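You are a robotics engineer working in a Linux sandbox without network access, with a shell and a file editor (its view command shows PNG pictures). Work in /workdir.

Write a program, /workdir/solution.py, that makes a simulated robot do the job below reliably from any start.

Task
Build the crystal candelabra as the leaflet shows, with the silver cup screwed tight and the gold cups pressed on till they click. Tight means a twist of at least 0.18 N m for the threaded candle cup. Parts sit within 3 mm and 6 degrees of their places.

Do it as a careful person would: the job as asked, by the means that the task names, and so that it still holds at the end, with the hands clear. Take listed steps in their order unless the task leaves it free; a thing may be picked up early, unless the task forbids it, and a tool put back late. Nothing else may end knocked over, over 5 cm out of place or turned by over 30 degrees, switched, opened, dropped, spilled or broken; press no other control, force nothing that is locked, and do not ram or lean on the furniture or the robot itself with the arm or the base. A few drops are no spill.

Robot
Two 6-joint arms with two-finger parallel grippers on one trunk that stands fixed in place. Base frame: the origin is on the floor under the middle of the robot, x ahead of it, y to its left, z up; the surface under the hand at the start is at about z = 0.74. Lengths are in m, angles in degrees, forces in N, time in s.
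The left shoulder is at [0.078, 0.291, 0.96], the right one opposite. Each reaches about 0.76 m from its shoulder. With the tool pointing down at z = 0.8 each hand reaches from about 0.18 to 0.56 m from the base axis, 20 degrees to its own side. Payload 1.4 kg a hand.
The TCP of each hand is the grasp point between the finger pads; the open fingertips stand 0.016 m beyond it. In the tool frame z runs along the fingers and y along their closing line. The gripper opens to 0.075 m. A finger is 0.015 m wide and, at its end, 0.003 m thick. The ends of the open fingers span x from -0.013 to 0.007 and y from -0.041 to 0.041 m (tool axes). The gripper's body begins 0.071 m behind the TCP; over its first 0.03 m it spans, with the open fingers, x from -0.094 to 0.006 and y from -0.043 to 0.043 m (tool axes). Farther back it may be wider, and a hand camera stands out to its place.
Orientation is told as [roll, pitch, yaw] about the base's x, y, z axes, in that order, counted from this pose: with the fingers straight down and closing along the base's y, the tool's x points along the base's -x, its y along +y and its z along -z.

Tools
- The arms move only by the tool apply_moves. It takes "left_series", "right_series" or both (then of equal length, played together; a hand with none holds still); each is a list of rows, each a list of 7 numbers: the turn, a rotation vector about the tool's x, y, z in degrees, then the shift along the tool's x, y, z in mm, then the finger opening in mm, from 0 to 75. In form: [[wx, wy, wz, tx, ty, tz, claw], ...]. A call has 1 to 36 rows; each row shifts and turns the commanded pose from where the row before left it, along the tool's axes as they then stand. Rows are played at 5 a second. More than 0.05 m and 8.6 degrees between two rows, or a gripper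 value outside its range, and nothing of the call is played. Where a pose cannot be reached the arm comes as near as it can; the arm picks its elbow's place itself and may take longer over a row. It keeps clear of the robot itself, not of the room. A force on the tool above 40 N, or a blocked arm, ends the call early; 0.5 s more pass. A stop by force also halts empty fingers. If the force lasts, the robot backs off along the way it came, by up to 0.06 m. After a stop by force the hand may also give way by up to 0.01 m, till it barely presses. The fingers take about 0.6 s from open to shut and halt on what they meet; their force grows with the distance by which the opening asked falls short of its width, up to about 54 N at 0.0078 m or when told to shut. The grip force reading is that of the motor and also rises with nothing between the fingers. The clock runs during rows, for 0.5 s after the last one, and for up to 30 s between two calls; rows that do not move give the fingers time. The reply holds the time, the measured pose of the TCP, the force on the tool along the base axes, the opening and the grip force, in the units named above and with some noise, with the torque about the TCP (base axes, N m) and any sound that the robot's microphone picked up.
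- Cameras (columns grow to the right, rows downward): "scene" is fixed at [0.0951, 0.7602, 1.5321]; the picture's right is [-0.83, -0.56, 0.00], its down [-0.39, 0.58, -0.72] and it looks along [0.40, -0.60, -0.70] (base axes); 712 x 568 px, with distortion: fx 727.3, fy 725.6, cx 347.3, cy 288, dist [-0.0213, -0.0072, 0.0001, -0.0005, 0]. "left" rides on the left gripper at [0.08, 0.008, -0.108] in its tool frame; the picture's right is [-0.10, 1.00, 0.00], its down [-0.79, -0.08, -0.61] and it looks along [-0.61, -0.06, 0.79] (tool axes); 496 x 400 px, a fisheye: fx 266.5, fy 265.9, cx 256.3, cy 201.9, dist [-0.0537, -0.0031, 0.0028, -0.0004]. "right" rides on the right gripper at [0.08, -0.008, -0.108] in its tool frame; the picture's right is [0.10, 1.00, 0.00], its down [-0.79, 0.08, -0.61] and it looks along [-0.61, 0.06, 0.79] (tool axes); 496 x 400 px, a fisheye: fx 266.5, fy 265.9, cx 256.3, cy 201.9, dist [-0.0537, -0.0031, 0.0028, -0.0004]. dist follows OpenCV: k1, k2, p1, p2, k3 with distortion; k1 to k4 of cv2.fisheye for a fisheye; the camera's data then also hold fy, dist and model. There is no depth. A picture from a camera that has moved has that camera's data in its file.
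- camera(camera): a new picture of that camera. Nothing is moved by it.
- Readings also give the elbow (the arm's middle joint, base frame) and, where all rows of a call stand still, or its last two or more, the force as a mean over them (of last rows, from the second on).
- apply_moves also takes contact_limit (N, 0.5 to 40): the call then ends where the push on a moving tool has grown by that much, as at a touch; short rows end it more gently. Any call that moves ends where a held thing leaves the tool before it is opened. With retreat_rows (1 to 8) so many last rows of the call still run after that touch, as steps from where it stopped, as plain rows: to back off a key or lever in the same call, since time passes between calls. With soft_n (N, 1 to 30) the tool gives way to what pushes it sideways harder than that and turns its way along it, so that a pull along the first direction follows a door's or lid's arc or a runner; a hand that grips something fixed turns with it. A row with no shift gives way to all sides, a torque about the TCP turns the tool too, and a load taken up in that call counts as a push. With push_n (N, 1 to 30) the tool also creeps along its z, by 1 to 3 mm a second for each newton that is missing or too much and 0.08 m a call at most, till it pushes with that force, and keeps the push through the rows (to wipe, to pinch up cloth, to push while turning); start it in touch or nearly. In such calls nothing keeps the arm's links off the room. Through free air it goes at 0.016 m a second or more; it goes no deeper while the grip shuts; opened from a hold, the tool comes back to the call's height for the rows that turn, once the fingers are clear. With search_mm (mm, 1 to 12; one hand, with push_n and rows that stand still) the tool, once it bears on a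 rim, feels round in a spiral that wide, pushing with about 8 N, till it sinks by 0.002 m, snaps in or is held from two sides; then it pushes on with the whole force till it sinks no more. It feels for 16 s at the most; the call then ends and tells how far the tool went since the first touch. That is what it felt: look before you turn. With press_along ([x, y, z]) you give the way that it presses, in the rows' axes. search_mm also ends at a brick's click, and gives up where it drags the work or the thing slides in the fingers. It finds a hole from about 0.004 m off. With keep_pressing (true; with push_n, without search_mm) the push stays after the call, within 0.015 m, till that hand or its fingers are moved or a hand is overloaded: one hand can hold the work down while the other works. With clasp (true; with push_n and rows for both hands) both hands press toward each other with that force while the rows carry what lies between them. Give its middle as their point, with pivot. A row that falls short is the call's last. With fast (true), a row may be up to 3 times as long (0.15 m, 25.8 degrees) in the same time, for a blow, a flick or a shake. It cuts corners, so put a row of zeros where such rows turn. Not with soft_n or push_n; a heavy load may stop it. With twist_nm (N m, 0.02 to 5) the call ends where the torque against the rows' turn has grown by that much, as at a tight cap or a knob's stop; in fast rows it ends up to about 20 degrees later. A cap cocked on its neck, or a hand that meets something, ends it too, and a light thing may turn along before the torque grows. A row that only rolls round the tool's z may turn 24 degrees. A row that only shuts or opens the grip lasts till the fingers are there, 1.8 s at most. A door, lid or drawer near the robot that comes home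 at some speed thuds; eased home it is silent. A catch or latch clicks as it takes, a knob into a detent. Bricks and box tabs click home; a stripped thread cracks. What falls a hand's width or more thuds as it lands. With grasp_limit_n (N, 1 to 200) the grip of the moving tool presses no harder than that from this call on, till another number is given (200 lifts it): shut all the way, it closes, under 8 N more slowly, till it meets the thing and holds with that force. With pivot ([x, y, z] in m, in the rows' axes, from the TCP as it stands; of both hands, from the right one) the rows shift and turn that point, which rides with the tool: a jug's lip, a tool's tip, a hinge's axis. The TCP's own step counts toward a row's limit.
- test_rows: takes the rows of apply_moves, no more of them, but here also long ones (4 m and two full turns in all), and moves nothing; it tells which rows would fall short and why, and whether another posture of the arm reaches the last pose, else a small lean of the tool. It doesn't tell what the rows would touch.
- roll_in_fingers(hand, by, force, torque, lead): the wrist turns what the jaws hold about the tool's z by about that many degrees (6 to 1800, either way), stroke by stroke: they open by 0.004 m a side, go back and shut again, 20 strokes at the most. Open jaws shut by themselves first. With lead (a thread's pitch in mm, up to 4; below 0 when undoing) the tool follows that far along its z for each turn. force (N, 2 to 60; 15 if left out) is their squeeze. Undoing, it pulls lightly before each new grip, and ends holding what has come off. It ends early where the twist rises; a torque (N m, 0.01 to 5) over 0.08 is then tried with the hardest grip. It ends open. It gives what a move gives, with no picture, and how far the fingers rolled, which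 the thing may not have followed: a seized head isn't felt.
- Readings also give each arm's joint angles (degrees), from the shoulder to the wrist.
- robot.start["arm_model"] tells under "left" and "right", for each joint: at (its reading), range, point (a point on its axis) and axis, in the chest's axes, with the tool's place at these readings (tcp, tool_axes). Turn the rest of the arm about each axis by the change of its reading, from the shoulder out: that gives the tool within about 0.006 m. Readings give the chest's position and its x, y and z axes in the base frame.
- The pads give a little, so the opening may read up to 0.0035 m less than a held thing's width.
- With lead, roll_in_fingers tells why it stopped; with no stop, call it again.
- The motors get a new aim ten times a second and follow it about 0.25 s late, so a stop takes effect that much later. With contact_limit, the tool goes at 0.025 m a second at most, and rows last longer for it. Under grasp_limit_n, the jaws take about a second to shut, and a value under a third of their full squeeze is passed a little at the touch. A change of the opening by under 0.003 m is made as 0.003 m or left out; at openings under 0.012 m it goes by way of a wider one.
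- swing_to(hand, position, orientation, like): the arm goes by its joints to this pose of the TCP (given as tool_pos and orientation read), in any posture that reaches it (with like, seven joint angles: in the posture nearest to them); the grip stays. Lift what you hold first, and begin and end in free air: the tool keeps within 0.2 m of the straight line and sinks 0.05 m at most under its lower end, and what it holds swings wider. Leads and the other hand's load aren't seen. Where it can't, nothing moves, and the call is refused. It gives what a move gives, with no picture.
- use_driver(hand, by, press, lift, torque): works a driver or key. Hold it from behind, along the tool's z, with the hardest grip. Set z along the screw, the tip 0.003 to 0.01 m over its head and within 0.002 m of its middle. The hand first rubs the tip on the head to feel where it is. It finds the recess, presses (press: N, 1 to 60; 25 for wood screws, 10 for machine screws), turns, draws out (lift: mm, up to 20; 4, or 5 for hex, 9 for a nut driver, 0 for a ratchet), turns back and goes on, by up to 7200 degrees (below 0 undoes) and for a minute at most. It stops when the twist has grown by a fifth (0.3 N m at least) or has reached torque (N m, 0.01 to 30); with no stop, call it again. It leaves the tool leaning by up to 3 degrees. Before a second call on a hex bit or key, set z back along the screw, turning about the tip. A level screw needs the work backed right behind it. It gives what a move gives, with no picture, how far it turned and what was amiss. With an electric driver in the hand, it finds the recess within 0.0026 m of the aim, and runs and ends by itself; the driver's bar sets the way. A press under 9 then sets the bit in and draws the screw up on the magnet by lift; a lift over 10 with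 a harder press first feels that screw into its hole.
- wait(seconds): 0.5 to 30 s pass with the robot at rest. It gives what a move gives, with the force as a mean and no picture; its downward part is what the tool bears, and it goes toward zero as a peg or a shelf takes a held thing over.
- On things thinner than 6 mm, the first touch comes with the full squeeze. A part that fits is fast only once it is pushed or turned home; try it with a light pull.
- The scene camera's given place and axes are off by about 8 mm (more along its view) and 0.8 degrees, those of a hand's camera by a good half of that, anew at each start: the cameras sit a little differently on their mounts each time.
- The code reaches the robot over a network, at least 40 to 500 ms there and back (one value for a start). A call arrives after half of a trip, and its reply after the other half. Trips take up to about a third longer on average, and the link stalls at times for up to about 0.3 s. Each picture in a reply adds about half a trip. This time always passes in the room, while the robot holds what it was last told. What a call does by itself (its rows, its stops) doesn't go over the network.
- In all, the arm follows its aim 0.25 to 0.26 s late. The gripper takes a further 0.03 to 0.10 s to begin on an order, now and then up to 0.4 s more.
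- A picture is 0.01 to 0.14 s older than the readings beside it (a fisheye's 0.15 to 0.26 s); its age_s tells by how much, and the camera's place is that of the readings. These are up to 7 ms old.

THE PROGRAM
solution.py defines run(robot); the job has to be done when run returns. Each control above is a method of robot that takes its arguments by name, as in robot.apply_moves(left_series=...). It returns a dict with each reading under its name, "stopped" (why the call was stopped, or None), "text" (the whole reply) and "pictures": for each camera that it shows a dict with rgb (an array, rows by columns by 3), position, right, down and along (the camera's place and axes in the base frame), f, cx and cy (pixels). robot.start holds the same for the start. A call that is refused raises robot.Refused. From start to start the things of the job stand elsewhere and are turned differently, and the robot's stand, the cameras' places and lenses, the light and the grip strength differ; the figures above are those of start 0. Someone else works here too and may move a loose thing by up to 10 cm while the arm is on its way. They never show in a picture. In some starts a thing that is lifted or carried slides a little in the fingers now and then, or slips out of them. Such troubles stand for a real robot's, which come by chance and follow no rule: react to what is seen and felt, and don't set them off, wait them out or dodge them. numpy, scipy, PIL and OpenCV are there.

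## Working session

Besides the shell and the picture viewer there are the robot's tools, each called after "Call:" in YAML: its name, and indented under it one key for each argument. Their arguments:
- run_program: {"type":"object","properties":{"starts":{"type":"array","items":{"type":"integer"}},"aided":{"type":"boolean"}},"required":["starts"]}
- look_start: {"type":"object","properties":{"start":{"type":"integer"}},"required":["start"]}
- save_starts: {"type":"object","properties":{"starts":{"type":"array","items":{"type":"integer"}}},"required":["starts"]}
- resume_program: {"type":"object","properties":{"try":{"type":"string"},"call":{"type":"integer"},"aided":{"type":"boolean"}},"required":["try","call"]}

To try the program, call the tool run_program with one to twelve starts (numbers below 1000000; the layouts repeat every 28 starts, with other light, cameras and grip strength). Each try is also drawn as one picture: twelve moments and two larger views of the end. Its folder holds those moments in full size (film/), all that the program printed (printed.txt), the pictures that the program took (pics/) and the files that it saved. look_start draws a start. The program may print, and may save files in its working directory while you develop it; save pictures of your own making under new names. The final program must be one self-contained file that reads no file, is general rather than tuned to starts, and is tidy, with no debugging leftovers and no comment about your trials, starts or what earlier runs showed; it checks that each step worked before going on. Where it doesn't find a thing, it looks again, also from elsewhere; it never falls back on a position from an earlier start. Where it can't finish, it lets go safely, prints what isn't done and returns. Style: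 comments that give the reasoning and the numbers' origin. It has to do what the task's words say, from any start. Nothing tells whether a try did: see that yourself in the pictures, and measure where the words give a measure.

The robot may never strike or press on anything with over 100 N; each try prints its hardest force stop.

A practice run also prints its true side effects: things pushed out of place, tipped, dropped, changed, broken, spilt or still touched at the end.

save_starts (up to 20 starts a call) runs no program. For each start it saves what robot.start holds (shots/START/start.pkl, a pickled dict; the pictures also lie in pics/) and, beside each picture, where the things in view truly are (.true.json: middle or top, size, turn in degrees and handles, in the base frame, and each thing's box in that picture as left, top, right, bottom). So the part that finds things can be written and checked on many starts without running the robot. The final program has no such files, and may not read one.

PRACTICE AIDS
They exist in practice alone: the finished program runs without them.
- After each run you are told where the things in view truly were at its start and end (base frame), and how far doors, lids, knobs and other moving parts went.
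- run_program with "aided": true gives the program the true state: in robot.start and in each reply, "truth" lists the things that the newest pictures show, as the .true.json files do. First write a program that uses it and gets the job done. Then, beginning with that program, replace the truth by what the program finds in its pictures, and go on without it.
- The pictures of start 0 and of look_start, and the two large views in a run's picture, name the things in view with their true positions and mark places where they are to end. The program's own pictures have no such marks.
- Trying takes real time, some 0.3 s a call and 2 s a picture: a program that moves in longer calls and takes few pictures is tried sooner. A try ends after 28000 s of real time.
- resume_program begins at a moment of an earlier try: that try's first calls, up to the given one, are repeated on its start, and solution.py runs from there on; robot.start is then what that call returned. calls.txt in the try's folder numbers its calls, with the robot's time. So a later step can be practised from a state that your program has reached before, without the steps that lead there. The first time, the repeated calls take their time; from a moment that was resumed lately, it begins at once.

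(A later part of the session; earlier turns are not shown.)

View /workdir/tmp/a.png

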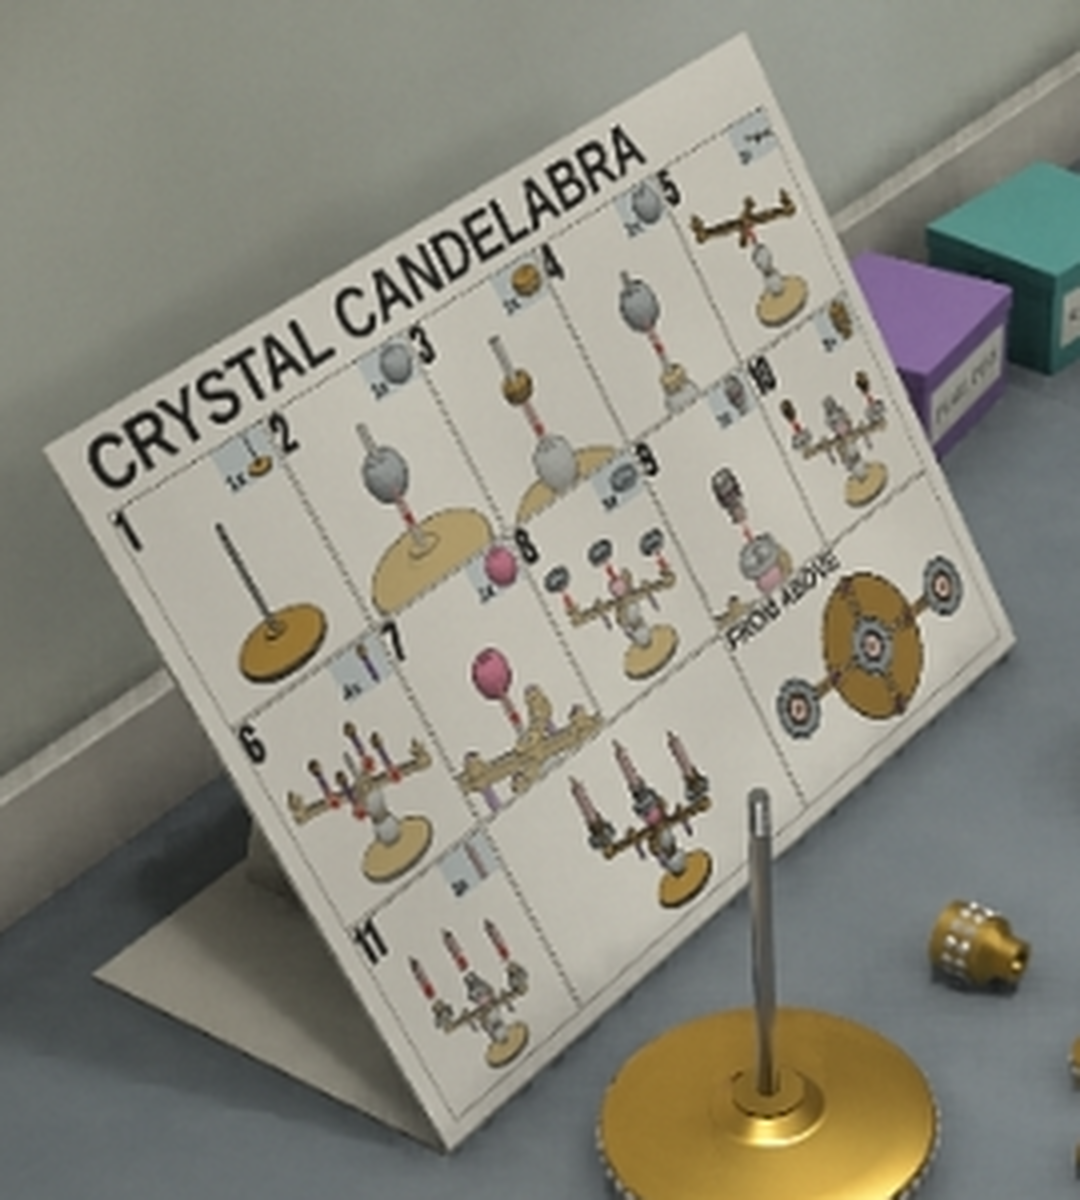

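View /workdir/tmp/g0.png

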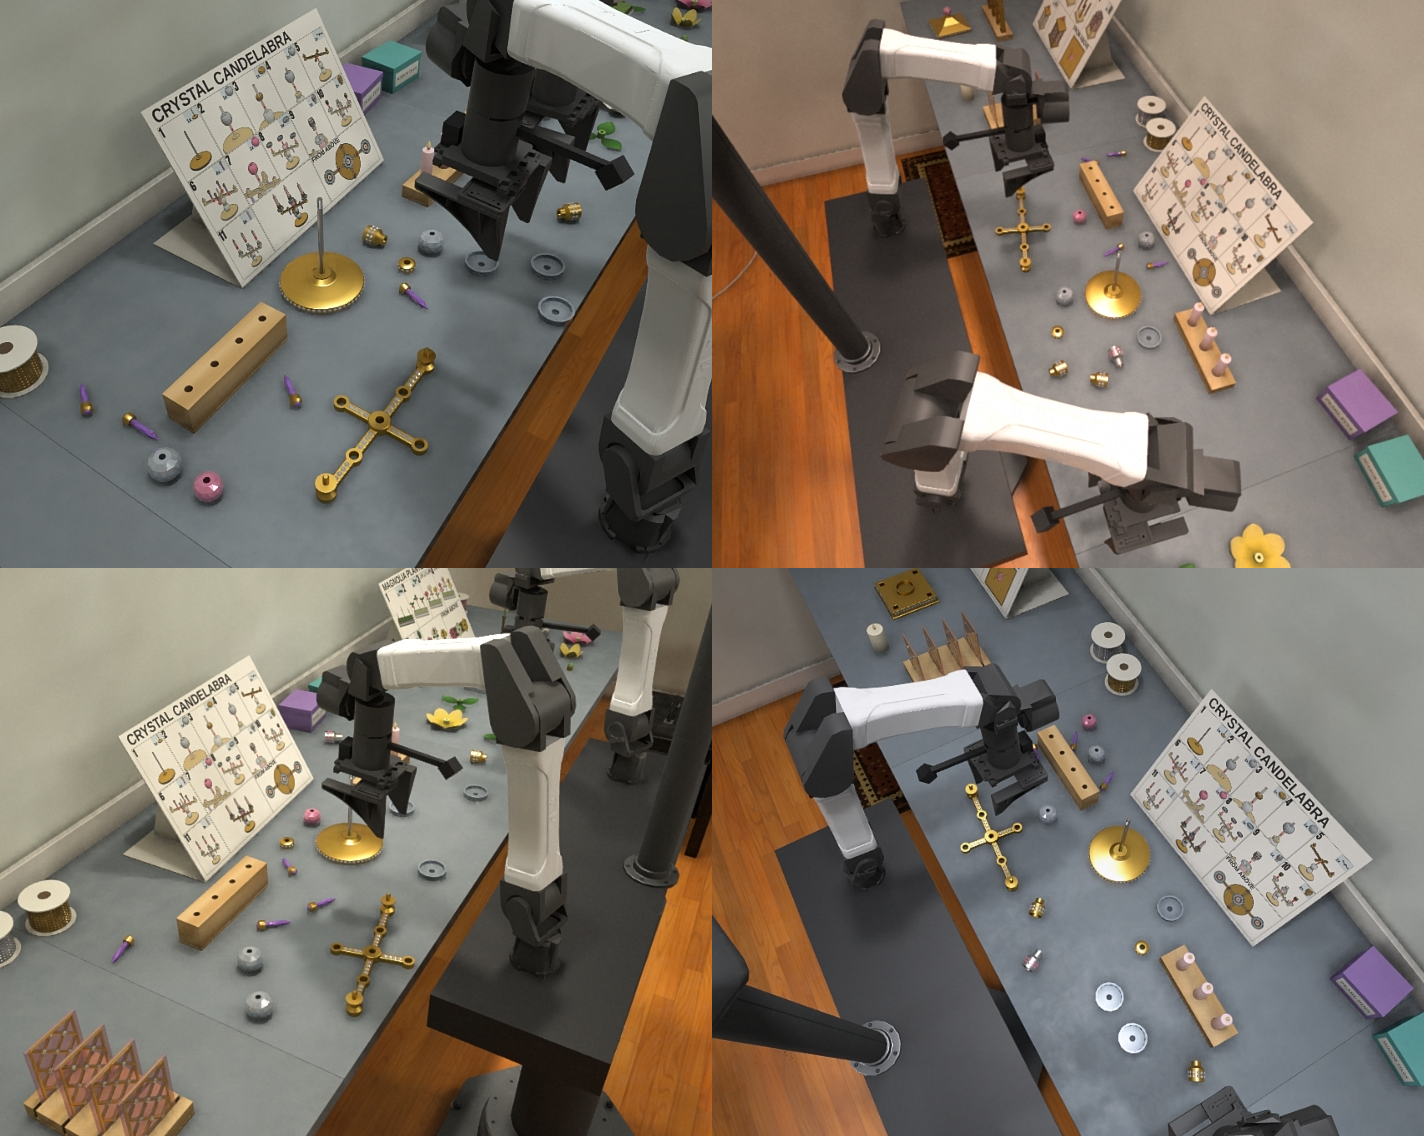

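View /workdir/tmp/g4.png

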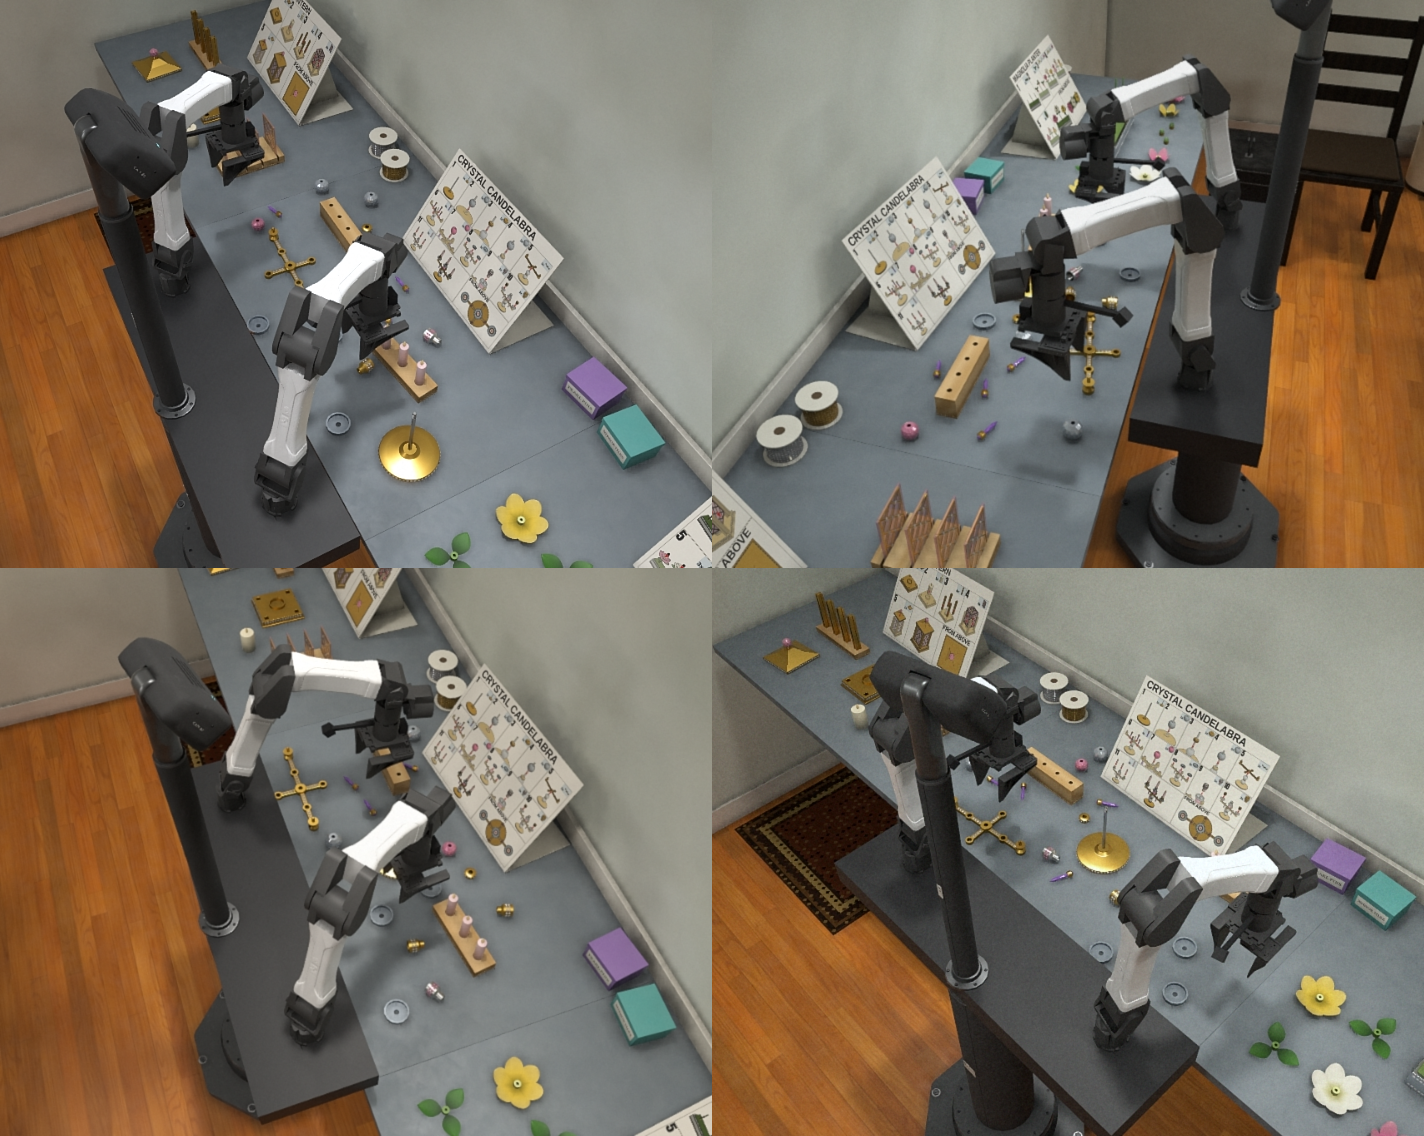

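View /workdir/tmp/g8.png

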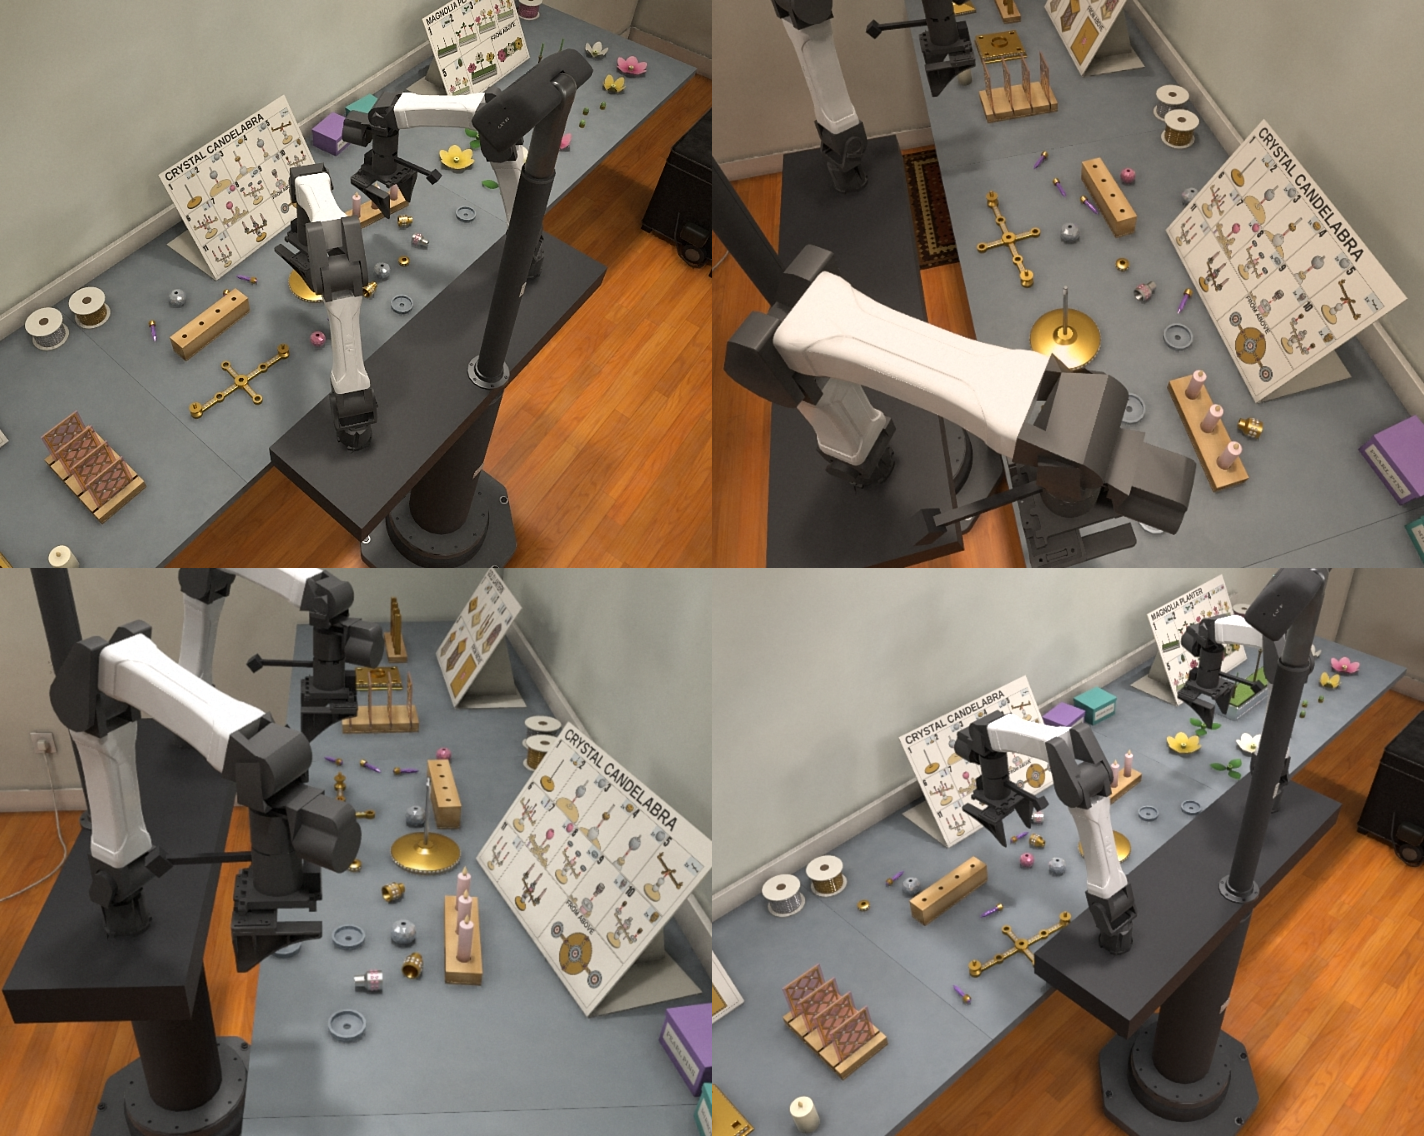

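```bash
cd /workdir; cat > tmp/lay.py <<'E'
import json,pickle,numpy as np,collections
def things(s):
    T={}
    for c in ['scene','left','right']:
        for t in json.load(open(f'shots/{s}/pics/000_{c}.true.json'))['things']:
            T[(t['name'],tuple(t['centre']))]=t
    return list(T.values())
if __name__=='__main__':
  by=collections.defaultdict(list)
  for s in range(28):
    T=things(s)
    d=pickle.load(open(f'shots/{s}/start.pkl','rb'))
    g=lambda n:[t for t in T if t['name']==n]
    print(s,len(T),'foot',[(t['centre'],t['yaw']) for t in g('candelabra foot')],'arm',[(t['centre'][:2],t['yaw']) for t in g('cross arm')],'cam',np.round(d['pictures']['scene']['position'],2),round(d['pictures']['scene']['f']),d['pictures']['scene']['rgb'].shape[:2],round(d['pictures']['left']['f']),d['pictures']['left']['rgb'].shape[:2],d['pictures']['left']['model'],d['chest position'])
    for t in T: by[t['name']].append(t['centre']+[t['tilt']]+t['size'])
  for n,v in by.items():
    v=np.array(v);print(n,len(v),v.min(0),v.max(0))
E
python3 tmp/lay.py
```

```text
0 16 foot [([0.593, 0.098, 0.825], 177.0)] arm [([0.375, 0.275], -90.0)] cam [0.1  0.76 1.53] 727 (568, 712) 266 (400, 496) fisheye [0.0001, 0.0001, 0.96]
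1 16 foot [([0.508, 0.027, 0.825], -95.0)] arm [([0.366, 0.286], 76.0)] cam [ 0.2  -0.53  1.72] 496 (568, 712) 266 (400, 496) fisheye [0.0001, -0.0, 0.9601]
2 16 foot [([0.499, 0.034, 0.825], -89.0)] arm [([0.316, 0.297], 104.0)] cam [-0.07  1.11  1.6 ] 764 (568, 712) 266 (400, 496) fisheye [0.0002, 0.0, 0.9598]
3 16 foot [([0.536, 0.137, 0.825], 96.0)] arm [([0.314, 0.305], -96.0)] cam [ 0.19 -0.2   1.84] 556 (568, 712) 266 (400, 496) fisheye [0.0001, 0.0001, 0.9599]
4 16 foot [([0.366, -0.279, 0.825], 167.0)] arm [([0.361, 0.326], -93.0)] cam [-0.12 -0.92  2.22] 764 (568, 712) 266 (400, 496) fisheye [0.0001, -0.0001, 0.9599]
5 16 foot [([0.525, -0.055, 0.825], 91.0)] arm [([0.305, 0.152], -77.0)] cam [0.03 1.43 1.89] 764 (568, 712) 266 (400, 496) fisheye [-0.0001, 0.0001, 0.9599]
6 16 foot [([0.41, 0.09, 0.825], -90.0)] arm [([0.246, 0.363], -92.0)] cam [-0.04 -0.82  2.31] 764 (568, 712) 266 (400, 496) fisheye [-0.0001, -0.0001, 0.96]
7 16 foot [([0.455, 0.094, 0.825], -91.0)] arm [([0.303, 0.362], -85.0)] cam [-0.48 -0.72  2.16] 764 (568, 712) 266 (400, 496) fisheye [0.0002, 0.0, 0.96]
8 16 foot [([0.466, -0.003, 0.825], -86.0)] arm [([0.378, 0.324], 84.0)] cam [-0.44  0.87  2.17] 764 (568, 712) 266 (400, 496) fisheye [-0.0002, -0.0, 0.96]
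9 16 foot [([0.4, -0.113, 0.825], 88.0)] arm [([0.352, 0.157], 96.0)] cam [ 0.25 -0.62  1.62] 535 (568, 712) 266 (400, 496) fisheye [0.0, 0.0001, 0.96]
10 16 foot [([0.534, 0.028, 0.825], 90.0)] arm [([0.375, 0.175], -90.0)] cam [ 0.37 -1.18  1.56] 764 (568, 712) 266 (400, 496) fisheye [-0.0, -0.0001, 0.9601]
11 16 foot [([0.33, -0.008, 0.825], 11.0)] arm [([0.261, 0.369], -102.0)] cam [-0.51  1.14  2.04] 764 (568, 712) 266 (400, 496) fisheye [0.0001, 0.0001, 0.9601]
12 16 foot [([0.438, -0.011, 0.825], -178.0)] arm [([0.333, 0.3], 80.0)] cam [0.26 0.91 1.38] 639 (568, 712) 266 (400, 496) fisheye [-0.0001, 0.0, 0.9601]
13 16 foot [([0.514, -0.022, 0.825], 54.0)] arm [([0.297, 0.282], -96.0)] cam [0.26 0.81 1.51] 549 (568, 712) 266 (400, 496) fisheye [0.0001, 0.0001, 0.9599]
14 16 foot [([0.529, 0.06, 0.825], 75.0)] arm [([0.325, 0.275], -90.0)] cam [-0.11  1.06  1.58] 764 (568, 712) 266 (400, 496) fisheye [-0.0001, -0.0001, 0.96]
15 16 foot [([0.578, -0.078, 0.825], 6.0)] arm [([0.334, 0.184], 112.0)] cam [0.13 0.78 1.93] 764 (568, 712) 266 (400, 496) fisheye [0.0, -0.0, 0.96]
16 16 foot [([0.513, 0.015, 0.825], -88.0)] arm [([0.332, 0.244], -92.0)] cam [0.23 0.74 1.57] 586 (568, 712) 266 (400, 496) fisheye [0.0001, -0.0001, 0.9599]
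17 16 foot [([0.523, 0.004, 0.825], -80.0)] arm [([0.386, 0.279], 92.0)] cam [0.1  0.81 1.91] 734 (568, 712) 266 (400, 496) fisheye [0.0, 0.0, 0.96]
18 16 foot [([0.458, 0.081, 0.825], -88.0)] arm [([0.286, 0.4], -92.0)] cam [0.08 1.11 1.73] 724 (568, 712) 266 (400, 496) fisheye [-0.0001, 0.0, 0.9601]
19 16 foot [([0.41, -0.06, 0.825], -90.0)] arm [([0.24, 0.07], 85.0)] cam [ 0.06 -1.02  1.7 ] 758 (568, 712) 266 (400, 496) fisheye [0.0001, 0.0001, 0.96]
20 16 foot [([0.459, -0.054, 0.825], -90.0)] arm [([0.307, 0.277], -82.0)] cam [ 0.24 -0.75  1.48] 717 (568, 712) 266 (400, 496) fisheye [-0.0001, 0.0, 0.9599]
21 16 foot [([0.431, -0.042, 0.825], 172.0)] arm [([0.292, 0.246], -91.0)] cam [-0.29 -1.28  1.79] 764 (568, 712) 266 (400, 496) fisheye [-0.0001, -0.0, 0.96]
22 16 foot [([0.509, 0.005, 0.825], -1.0)] arm [([0.366, 0.267], -82.0)] cam [0.1  0.57 1.61] 569 (568, 712) 266 (400, 496) fisheye [-0.0002, 0.0, 0.9598]
23 16 foot [([0.466, -0.021, 0.825], -80.0)] arm [([0.313, 0.347], 84.0)] cam [ 0.08 -0.47  1.74] 453 (568, 712) 266 (400, 496) fisheye [-0.0002, 0.0, 0.9599]
24 16 foot [([0.559, -0.079, 0.825], 44.0)] arm [([0.356, 0.157], -88.0)] cam [ 0.21 -0.32  1.8 ] 580 (568, 712) 266 (400, 496) fisheye [0.0002, 0.0002, 0.9599]
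25 16 foot [([0.521, -0.138, 0.825], 70.0)] arm [([0.397, 0.318], -96.0)] cam [ 0.23 -0.62  1.75] 481 (568, 712) 266 (400, 496) fisheye [0.0, -0.0001, 0.9599]
26 16 foot [([0.414, -0.031, 0.825], -137.0)] arm [([0.325, 0.225], -90.0)] cam [ 0.26 -0.92  1.11] 684 (568, 712) 266 (400, 496) fisheye [0.0, -0.0001, 0.9602]
27 16 foot [([0.561, 0.029, 0.825], 140.0)] arm [([0.345, 0.332], -89.0)] cam [0.09 0.79 1.51] 646 (568, 712) 266 (400, 496) fisheye [-0.0001, 0.0001, 0.9601]
candelabra foot 28 [ 0.33  -0.279  0.825  0.     0.132  0.132  0.17 ] [0.593 0.137 0.825 0.    0.132 0.132 0.17 ]
large crystal ball 56 [ 0.274 -0.215  0.757  0.     0.042  0.04   0.034] [0.776 0.567 0.757 0.    0.042 0.04  0.034]
spacer ring 28 [ 0.21  -0.205  0.747  0.     0.028  0.027  0.014] [0.648 0.568 0.747 0.    0.028 0.027 0.014]
cross arm 28 [0.24  0.07  0.761 0.    0.266 0.141 0.042] [0.397 0.4   0.761 0.    0.266 0.141 0.042]
small crystal ball 28 [ 0.332 -0.036  0.755  0.     0.036  0.034  0.03 ] [0.721 0.521 0.755 0.    0.036 0.034 0.03 ]
drip dish 84 [ 0.207 -0.507  0.746  0.     0.054  0.054  0.012] [0.605 0.189 0.746 0.    0.054 0.054 0.012]
taper candle 84 [ 0.362 -0.446  0.798  0.     0.021  0.021  0.106] [ 0.64  -0.019  0.798  0.     0.021  0.021  0.106]
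crystal drop 110 [ 2.54e-01 -1.34e-01  7.46e-01  8.40e+01  1.60e-02  1.60e-02  5.90e-02] [7.28e-01 5.46e-01 7.46e-01 8.50e+01 1.60e-02 1.60e-02 5.90e-02]
threaded candle cup 2 [ 4.28e-01 -2.61e-01  7.54e-01  9.00e+01  2.90e-02  2.90e-02  4.10e-02] [ 5.18e-01 -2.00e-01  7.54e-01  9.00e+01  2.90e-02  2.90e-02  4.10e-02]
```

```bash
cd /workdir; cat > tmp/kin0.py <<'E'
import pickle,numpy as np
from scipy.spatial.transform import Rotation as Rot
np.set_printoptions(precision=4,suppress=True,linewidth=150)
def fk(m,q):
    R=np.eye(3);t=np.zeros(3);P=[];A=[]
    for i in range(7):
        a=np.array(m['axis'][i]);p=np.array(m['point'][i])
        P.append(R@p+t);A.append(R@a)
        if np.linalg.norm(a)<.5: continue
        Ri=Rot.from_rotvec(a/np.linalg.norm(a)*np.radians(q[i]-m['at'][i])).as_matrix()
        t=t+R@(p-Ri@p);R=R@Ri
    return np.array(P),np.array(A),R@np.array(m['tcp'])+t,R@np.array(m['tool_axes']).T
for h in ['left','right']:
  acc=[]
  for s in range(28):
    d=pickle.load(open(f'shots/{s}/start.pkl','rb'))
    P,A,t,R=fk(d['arm_model'][h],[0,0,0,90,0,90,0])
    acc.append(np.vstack([P,A,t,R]))
  acc=np.array(acc);print(h);print(np.hstack([acc.mean(0),acc.std(0)]))
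for s in range(0,28,3):
    d=pickle.load(open(f'shots/{s}/start.pkl','rb'))
    for h in ['left','right']:
        p=d['pictures'][h];m=d['arm_model'][h]
        R=np.array(m['tool_axes']).T
        print(s,h,d[h+'_tool_pos'],d[h+'_orientation'],p['f'],p['fy'],p['cx'],p['cy'],p['dist'],R.T@(p['position']-d[h+'_tool_pos']),R.T@p['along'],R.T@p['right'])
E
python3 tmp/kin0.py
```

```text
left
[[ 0.06    0.3    -0.0409  0.      0.      0.    ]
 [ 0.08    0.3    -0.      0.      0.      0.    ]
 [ 0.08    0.3    -0.      0.      0.      0.    ]
 [ 0.08    0.3     0.264   0.      0.      0.    ]
 [ 0.325   0.3     0.324   0.      0.      0.    ]
 [ 0.399   0.3     0.3635  0.0001  0.      0.    ]
 [ 0.4343  0.3     0.324   0.      0.      0.0001]
 [ 0.      0.     -1.      0.      0.      0.    ]
 [-0.      1.      0.      0.      0.      0.    ]
 [ 0.      0.      0.      0.      0.      0.    ]
 [-0.      1.     -0.      0.      0.      0.    ]
 [-0.      1.     -0.      0.      0.      0.    ]
 [ 0.     -0.      1.      0.0001  0.      0.    ]
 [-1.     -0.     -0.      0.      0.0001  0.0001]
 [ 0.5653  0.3     0.28    0.0001  0.      0.0001]
 [ 0.     -0.      1.      0.0001  0.0001  0.    ]
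 [-0.      1.      0.      0.0001  0.      0.0001]
 [-1.     -0.      0.      0.      0.0001  0.0001]]
right
[[ 0.06   -0.3    -0.0409  0.      0.      0.    ]
 [ 0.08   -0.3    -0.      0.      0.      0.    ]
 [ 0.08   -0.3    -0.      0.      0.      0.    ]
 [ 0.08   -0.3     0.264   0.      0.      0.    ]
 [ 0.325  -0.3     0.324   0.      0.      0.    ]
 [ 0.399  -0.3     0.3635  0.      0.      0.0001]
 [ 0.4343 -0.3     0.324   0.      0.      0.    ]
 [ 0.      0.      1.      0.      0.      0.    ]
 [ 0.      1.      0.      0.      0.      0.    ]
 [ 0.      0.      0.      0.      0.      0.    ]
 [ 0.      1.     -0.      0.      0.      0.    ]
 [ 0.      1.     -0.      0.      0.      0.    ]
 [ 0.      0.     -1.      0.0001  0.      0.    ]
 [ 1.     -0.      0.      0.      0.0001  0.0001]
 [ 0.5653 -0.3     0.28    0.      0.      0.0001]
 [ 0.     -0.      1.      0.0001  0.0001  0.    ]
 [ 0.      1.     -0.      0.0001  0.      0.0001]
 [-1.      0.      0.      0.      0.0001  0.0001]]
0 left [0.297, 0.1514, 1.0262] [-0.3, 0.2, -0.3] 266.5 265.9 256.3 201.9 [-0.0537 -0.0031  0.0028 -0.0004] [ 0.0801  0.0077 -0.1079] [-0.6082 -0.0592  0.7916] [-0.0979  0.9953 -0.0007]
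0 right [0.3133, -0.117, 0.9621] [0.5, -0.2, 0.1] 266.5 265.9 256.3 201.9 [-0.0537 -0.0031  0.0028 -0.0004] [ 0.0806 -0.0074 -0.1078] [-0.6087  0.0604  0.7911] [ 0.0972  0.9952 -0.0011]
3 left [0.3219, 0.2871, 0.962] [-0.4, -0.1, -0.3] 266.5 265.9 256.3 201.9 [-0.0537 -0.0031  0.0028 -0.0004] [ 0.0803  0.0073 -0.1076] [-0.6089 -0.0596  0.791 ] [-0.0973  0.9953  0.0001]
3 right [0.3032, -0.3833, 0.9575] [-0.5, 0.4, -0.3] 266.5 265.9 256.3 201.9 [-0.0537 -0.0031  0.0028 -0.0004] [ 0.0805 -0.0083 -0.1075] [-0.609   0.0598  0.7909] [0.0976 0.9953 0.0001]
6 left [0.3689, 0.2297, 0.9609] [0.2, -0.6, -0.2] 266.5 265.9 256.3 201.9 [-0.0537 -0.0031  0.0028 -0.0004] [ 0.0796  0.0081 -0.1076] [-0.6091 -0.0581  0.7909] [-0.0961  0.9954 -0.0009]
6 right [0.3202, -0.0994, 0.9611] [-0.2, -0.4, 0.3] 266.5 265.9 256.3 201.9 [-0.0537 -0.0031  0.0028 -0.0004] [ 0.0793 -0.0074 -0.1075] [-0.6089  0.0611  0.791 ] [ 0.0989  0.9951 -0.0009]
9 left [0.268, 0.4559, 0.9604] [0.5, 0.1, 0.3] 266.5 265.9 256.3 201.9 [-0.0537 -0.0031  0.0028 -0.0004] [ 0.0793  0.0081 -0.1077] [-0.6083 -0.0603  0.7913] [-0.0979  0.9952  0.0005]
9 right [0.2544, -0.4695, 1.0093] [-0.4, 0.1, -0.2] 266.5 265.9 256.3 201.9 [-0.0537 -0.0031  0.0028 -0.0004] [ 0.0799 -0.008  -0.1074] [-0.6083  0.0591  0.7914] [0.0969 0.9953 0.0003]
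12 left [0.3244, 0.2289, 1.0102] [0.2, -0.6, -0.3] 266.5 265.9 256.3 201.9 [-0.0537 -0.0031  0.0028 -0.0004] [ 0.0799  0.008  -0.1077] [-0.6084 -0.0598  0.7914] [-0.0974  0.9953  0.0003]
12 right [0.2999, -0.3957, 0.9584] [-0.3, 0.3, -0.2] 266.5 265.9 256.3 201.9 [-0.0537 -0.0031  0.0028 -0.0004] [ 0.0797 -0.0071 -0.1077] [-0.6081  0.0591  0.7917] [0.0974 0.9953 0.0003]
15 left [0.2809, 0.4355, 0.9611] [0.5, 0.3, 0.3] 266.5 265.9 256.3 201.9 [-0.0537 -0.0031  0.0028 -0.0004] [ 0.0795  0.0074 -0.1076] [-0.6104 -0.0592  0.7899] [-0.0971  0.9952 -0.0004]
15 right [0.3499, -0.182, 0.962] [0.4, 0.0, 0.2] 266.5 265.9 256.3 201.9 [-0.0537 -0.0031  0.0028 -0.0004] [ 0.08   -0.0086 -0.1079] [-0.6102  0.0597  0.79  ] [0.0975 0.9953 0.    ]
18 left [0.3297, 0.2685, 1.0115] [-0.1, -0.2, -0.3] 266.5 265.9 256.3 201.9 [-0.0537 -0.0031  0.0028 -0.0004] [ 0.0798  0.0078 -0.1077] [-0.6106 -0.06    0.7897] [-0.097   0.9954  0.0007]
18 right [0.2909, -0.414, 0.9578] [-0.3, 0.1, -0.3] 266.5 265.9 256.3 201.9 [-0.0537 -0.0031  0.0028 -0.0004] [ 0.08   -0.0084 -0.1078] [-0.6103  0.059   0.79  ] [0.0978 0.9952 0.0012]
21 left [0.2971, 0.1521, 1.0029] [-0.5, 0.0, -0.4] 266.5 265.9 256.3 201.9 [-0.0537 -0.0031  0.0028 -0.0004] [ 0.0805  0.0075 -0.1078] [-0.6098 -0.0613  0.7902] [-0.0989  0.9952  0.0009]
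21 right [0.3113, -0.1171, 0.9624] [0.1, 0.3, 0.2] 266.5 265.9 256.3 201.9 [-0.0537 -0.0031  0.0028 -0.0004] [ 0.0806 -0.008  -0.1077] [-0.6102  0.0577  0.7902] [0.0958 0.9955 0.0012]
24 left [0.2708, 0.446, 1.0014] [0.5, 0.0, 0.4] 266.5 265.9 256.3 201.9 [-0.0537 -0.0031  0.0028 -0.0004] [ 0.0794  0.0073 -0.1076] [-0.6083 -0.0592  0.7915] [-0.0971  0.9953 -0.0001]
24 right [0.2485, -0.4753, 0.961] [-0.5, 0.1, -0.3] 266.5 265.9 256.3 201.9 [-0.0537 -0.0031  0.0028 -0.0004] [ 0.0797 -0.0082 -0.1079] [-0.6081  0.0601  0.7918] [ 0.0982  0.9951 -0.    ]
27 left [0.3558, 0.1718, 0.962] [-0.5, -0.3, -0.3] 266.5 265.9 256.3 201.9 [-0.0537 -0.0031  0.0028 -0.0004] [ 0.0799  0.0076 -0.1079] [-0.6087 -0.0589  0.7913] [-0.0969  0.9953 -0.0004]
27 right [0.3106, -0.1227, 0.9621] [0.4, -0.1, 0.2] 266.5 265.9 256.3 201.9 [-0.0537 -0.0031  0.0028 -0.0004] [ 0.0805 -0.0085 -0.1077] [-0.6087  0.0601  0.7911] [ 0.0979  0.9952 -0.0004]
```

```bash
cd /workdir; mkdir -p src; cat > solution.py <<'E'
import numpy as np, os, sys, time
def run(robot):
    print(os.getcwd(), os.listdir('.'), sys.version)
    print([a for a in dir(robot) if not a.startswith('_')])
    def show(r):
        print(r['t'], r['left_tool_pos'], r['left_orientation'], r['left_contact_force'], r['left_joint angles'], r['stopped'], list(r.get('pictures',{})))
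    show(robot.start)
    r=robot.apply_moves(left_series=[[0,0,0,0,0,20,75]]*3); print(r['text']); print(r.keys()); show(r)
    for i in range(3): show(robot.apply_moves(left_series=[[0,0,0,0,0,0,75]]))
    for ax in (3,4,5):
        print('axis',ax)
        for sg in (1,-1):
            for i in range(8):
                row=[0]*6+[75]; row[ax]=sg*1.0
                show(robot.apply_moves(left_series=[row]))
    r=robot.wait(seconds=2); print(r['text']); show(r)
    r=robot.camera(camera='left'); print(r['text']); print(r.keys())
    r=robot.test_rows(left_series=[[0,0,0,0,0,-300,75]]); print(r)
    r=robot.swing_to(hand='left',position=[0.35,0.3,0.95],orientation=[0,-30,0]); print(r['text']); show(r)
    for i in range(2): show(robot.apply_moves(left_series=[[0,0,0,0,0,0,75]]))
    r=robot.apply_moves(left_series=[[0,0,0,0,0,0,0]]); print(r['text'])
E
```

```text
(no output)
```

Call:
run_program:
  starts: [0]

```text
start 0: the program ran to its end; ended at 61 s after 59 calls; force stops 0; side effects: none; picture: runs/003_start0/film.png
truly, at the start (base frame, m): candelabra foot middle [0.593, 0.098, 0.825], turned 177.0 degrees; large crystal ball middle [0.558, 0.48, 0.757], turned 179.0 degrees; spacer ring middle [0.503, -0.009, 0.747], turned 154.0 degrees; large crystal ball middle [0.494, -0.072, 0.757], turned -54.0 degrees; cross arm middle [0.375, 0.275, 0.761], turned -90.0 degrees; small crystal ball middle [0.494, 0.473, 0.755], turned 12.0 degrees; drip dish middle [0.405, -0.082, 0.746], turned 130.0 degrees; drip dish middle [0.264, -0.048, 0.746], turned -59.0 degrees; drip dish middle [0.314, -0.134, 0.746], turned -173.0 degrees; taper candle middle [0.579, -0.202, 0.798], turned -92.0 degrees; taper candle middle [0.577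, -0.263, 0.798], turned -92.0 degrees; taper candle middle [0.574, -0.325, 0.798], turned -92.0 degrees; crystal drop middle [0.505, 0.294, 0.746], turned -125.0 degrees; crystal drop middle [0.456, 0.045, 0.746], turned 74.0 degrees; crystal drop middle [0.727, 0.462, 0.746], turned -122.0 degrees; crystal drop middle [0.627, 0.453, 0.746], turned 91.0 degrees
truly, at the end (base frame, m): candelabra foot middle [0.593, 0.098, 0.825], turned 177.0 degrees; large crystal ball middle [0.558, 0.48, 0.757], turned 179.0 degrees; spacer ring middle [0.503, -0.009, 0.747], turned 154.0 degrees; large crystal ball middle [0.494, -0.072, 0.757], turned -54.0 degrees; cross arm middle [0.375, 0.275, 0.761], turned -90.0 degrees; small crystal ball middle [0.494, 0.473, 0.755], turned 12.0 degrees; drip dish middle [0.405, -0.082, 0.746], turned 130.0 degrees; drip dish middle [0.264, -0.048, 0.746], turned -59.0 degrees; drip dish middle [0.314, -0.134, 0.746], turned -173.0 degrees; taper candle middle [0.579, -0.202, 0.798], turned -92.0 degrees; taper candle middle [0.577, -0.263, 0.798], turned -92.0 degrees; taper candle middle [0.574, -0.325, 0.798], turned -92.0 degrees; crystal drop middle [0.505, 0.294, 0.746], turned -125.0 degrees; crystal drop middle [0.456, 0.045, 0.746], turned 74.0 degrees; crystal drop middle [0.727, 0.462, 0.746], turned -122.0 degrees; crystal drop middle [0.627, 0.453, 0.746], turned 91.0 degrees
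, 0.0, 0.0], [0.0, 1.0, 0.0], [0.0, 0.0, 1.0]]
55.2 [0.2974, 0.1508, 0.9658] [-0.4, 0.0, -0.4] [-0.4, -0.1, -0.7] [27.8, 10.1, 0.0, 96.8, 73.0, 89.7, 27.4] None []
taken
dict_keys(['stopped', 'text', 'taken', 'pictures'])
{'stopped': None, 'text': 'left hand would fall short: row 1 (row 1: joint 4 at its end (1 is at the shoulder); short by 0.236 m and 0.0 degrees; no clear posture reaches the last pose from here)', 'left hand would fall short': 'row 1 (row 1: joint 4 at its end (1 is at the shoulder); short by 0.236 m and 0.0 degrees; no clear posture reaches the last pose from here)', 'pictures': {}}
t: 57.2
left_tool_pos: [0.3502, 0.3004, 0.95]
left_orientation: [-0.1, -29.9, 0.2]
left_contact_force: [0.5, -0.7, 0.8]
left_ft_torque: [0.0, 0.05, 0.07]
left_finger_gap: 0.0751
left_grasp_force: 0.1
left_joint angles: [-0.2, -13.3, 0.0, 125.5, 37.9, 89.9, 0.0]
left_elbow: [0.019, 0.3, 1.217]
right_tool_pos: [0.3132, -0.1169, 0.962]
right_orientation: [0.5, -0.2, 0.2]
right_contact_force: [-0.6, 0.2, -0.3]
right_ft_torque: [-0.01, -0.02, 0.03]
right_finger_gap: 0.0751
right_grasp_force: 0.0
right_joint angles: [31.5, 16.6, 0.0, 89.6, 73.4, 89.7, 31.3]
right_elbow: [0.1409, -0.25, 1.2131]
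chest position: [0.0001, 0.0001, 0.96]
chest axes: [[1.0, 0.0001, 0.0], [-0.0001, 1.0, 0.0], [0.0, 0.0, 1.0]]
57.2 [0.3502, 0.3004, 0.95] [-0.1, -29.9, 0.2] [0.5, -0.7, 0.8] [-0.2, -13.3, 0.0, 125.5, 37.9, 89.9, 0.0] None []
58.2 [0.3501, 0.3012, 0.9496] [-0.1, -29.8, 0.3] [1.9, -0.1, -0.5] [-0.3, -13.3, 0.0, 125.5, 38.0, 89.9, 0.0] None []
59.2 [0.3501, 0.3012, 0.9495] [-0.1, -29.8, 0.3] [1.6, 0.7, 0.3] [-0.3, -13.3, 0.0, 125.5, 38.0, 89.9, 0.0] None []
t: 60.6
left_tool_pos: [0.35, 0.2999, 0.9496]
left_orientation: [-0.1, -29.8, 0.2]
left_contact_force: [-0.3, 0.8, 0.2]
left_mean force: [-0.47, 0.35, -0.74]
left_ft_torque: [-0.04, -0.01, 0.04]
left_finger_gap: 0.0
left_grasp_force: 37.8
left_joint angles: [0.0, -13.3, 0.0, 125.5, 38.1, 90.0, 0.1]
left_elbow: [0.019, 0.3, 1.217]
right_tool_pos: [0.3133, -0.117, 0.962]
right_orientation: [0.5, -0.2, 0.1]
right_contact_force: [-0.5, 0.3, -0.6]
right_mean force: [0.05, -0.06, 0.21]
right_ft_torque: [0.02, 0.01, -0.04]
right_finger_gap: 0.0751
right_grasp_force: 0.0
right_joint angles: [31.5, 16.6, 0.0, 89.6, 73.4, 89.7, 31.3]
right_elbow: [0.1409, -0.25, 1.2131]
left joints allow a turn about the tool's z of: [120.0, -120.0]
chest position: [0.0001, 0.0001, 0.96]
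chest axes: [[1.0, 0.0, 0.0], [0.0, 1.0, 0.0], [0.0, 0.0, 1.0]]
```

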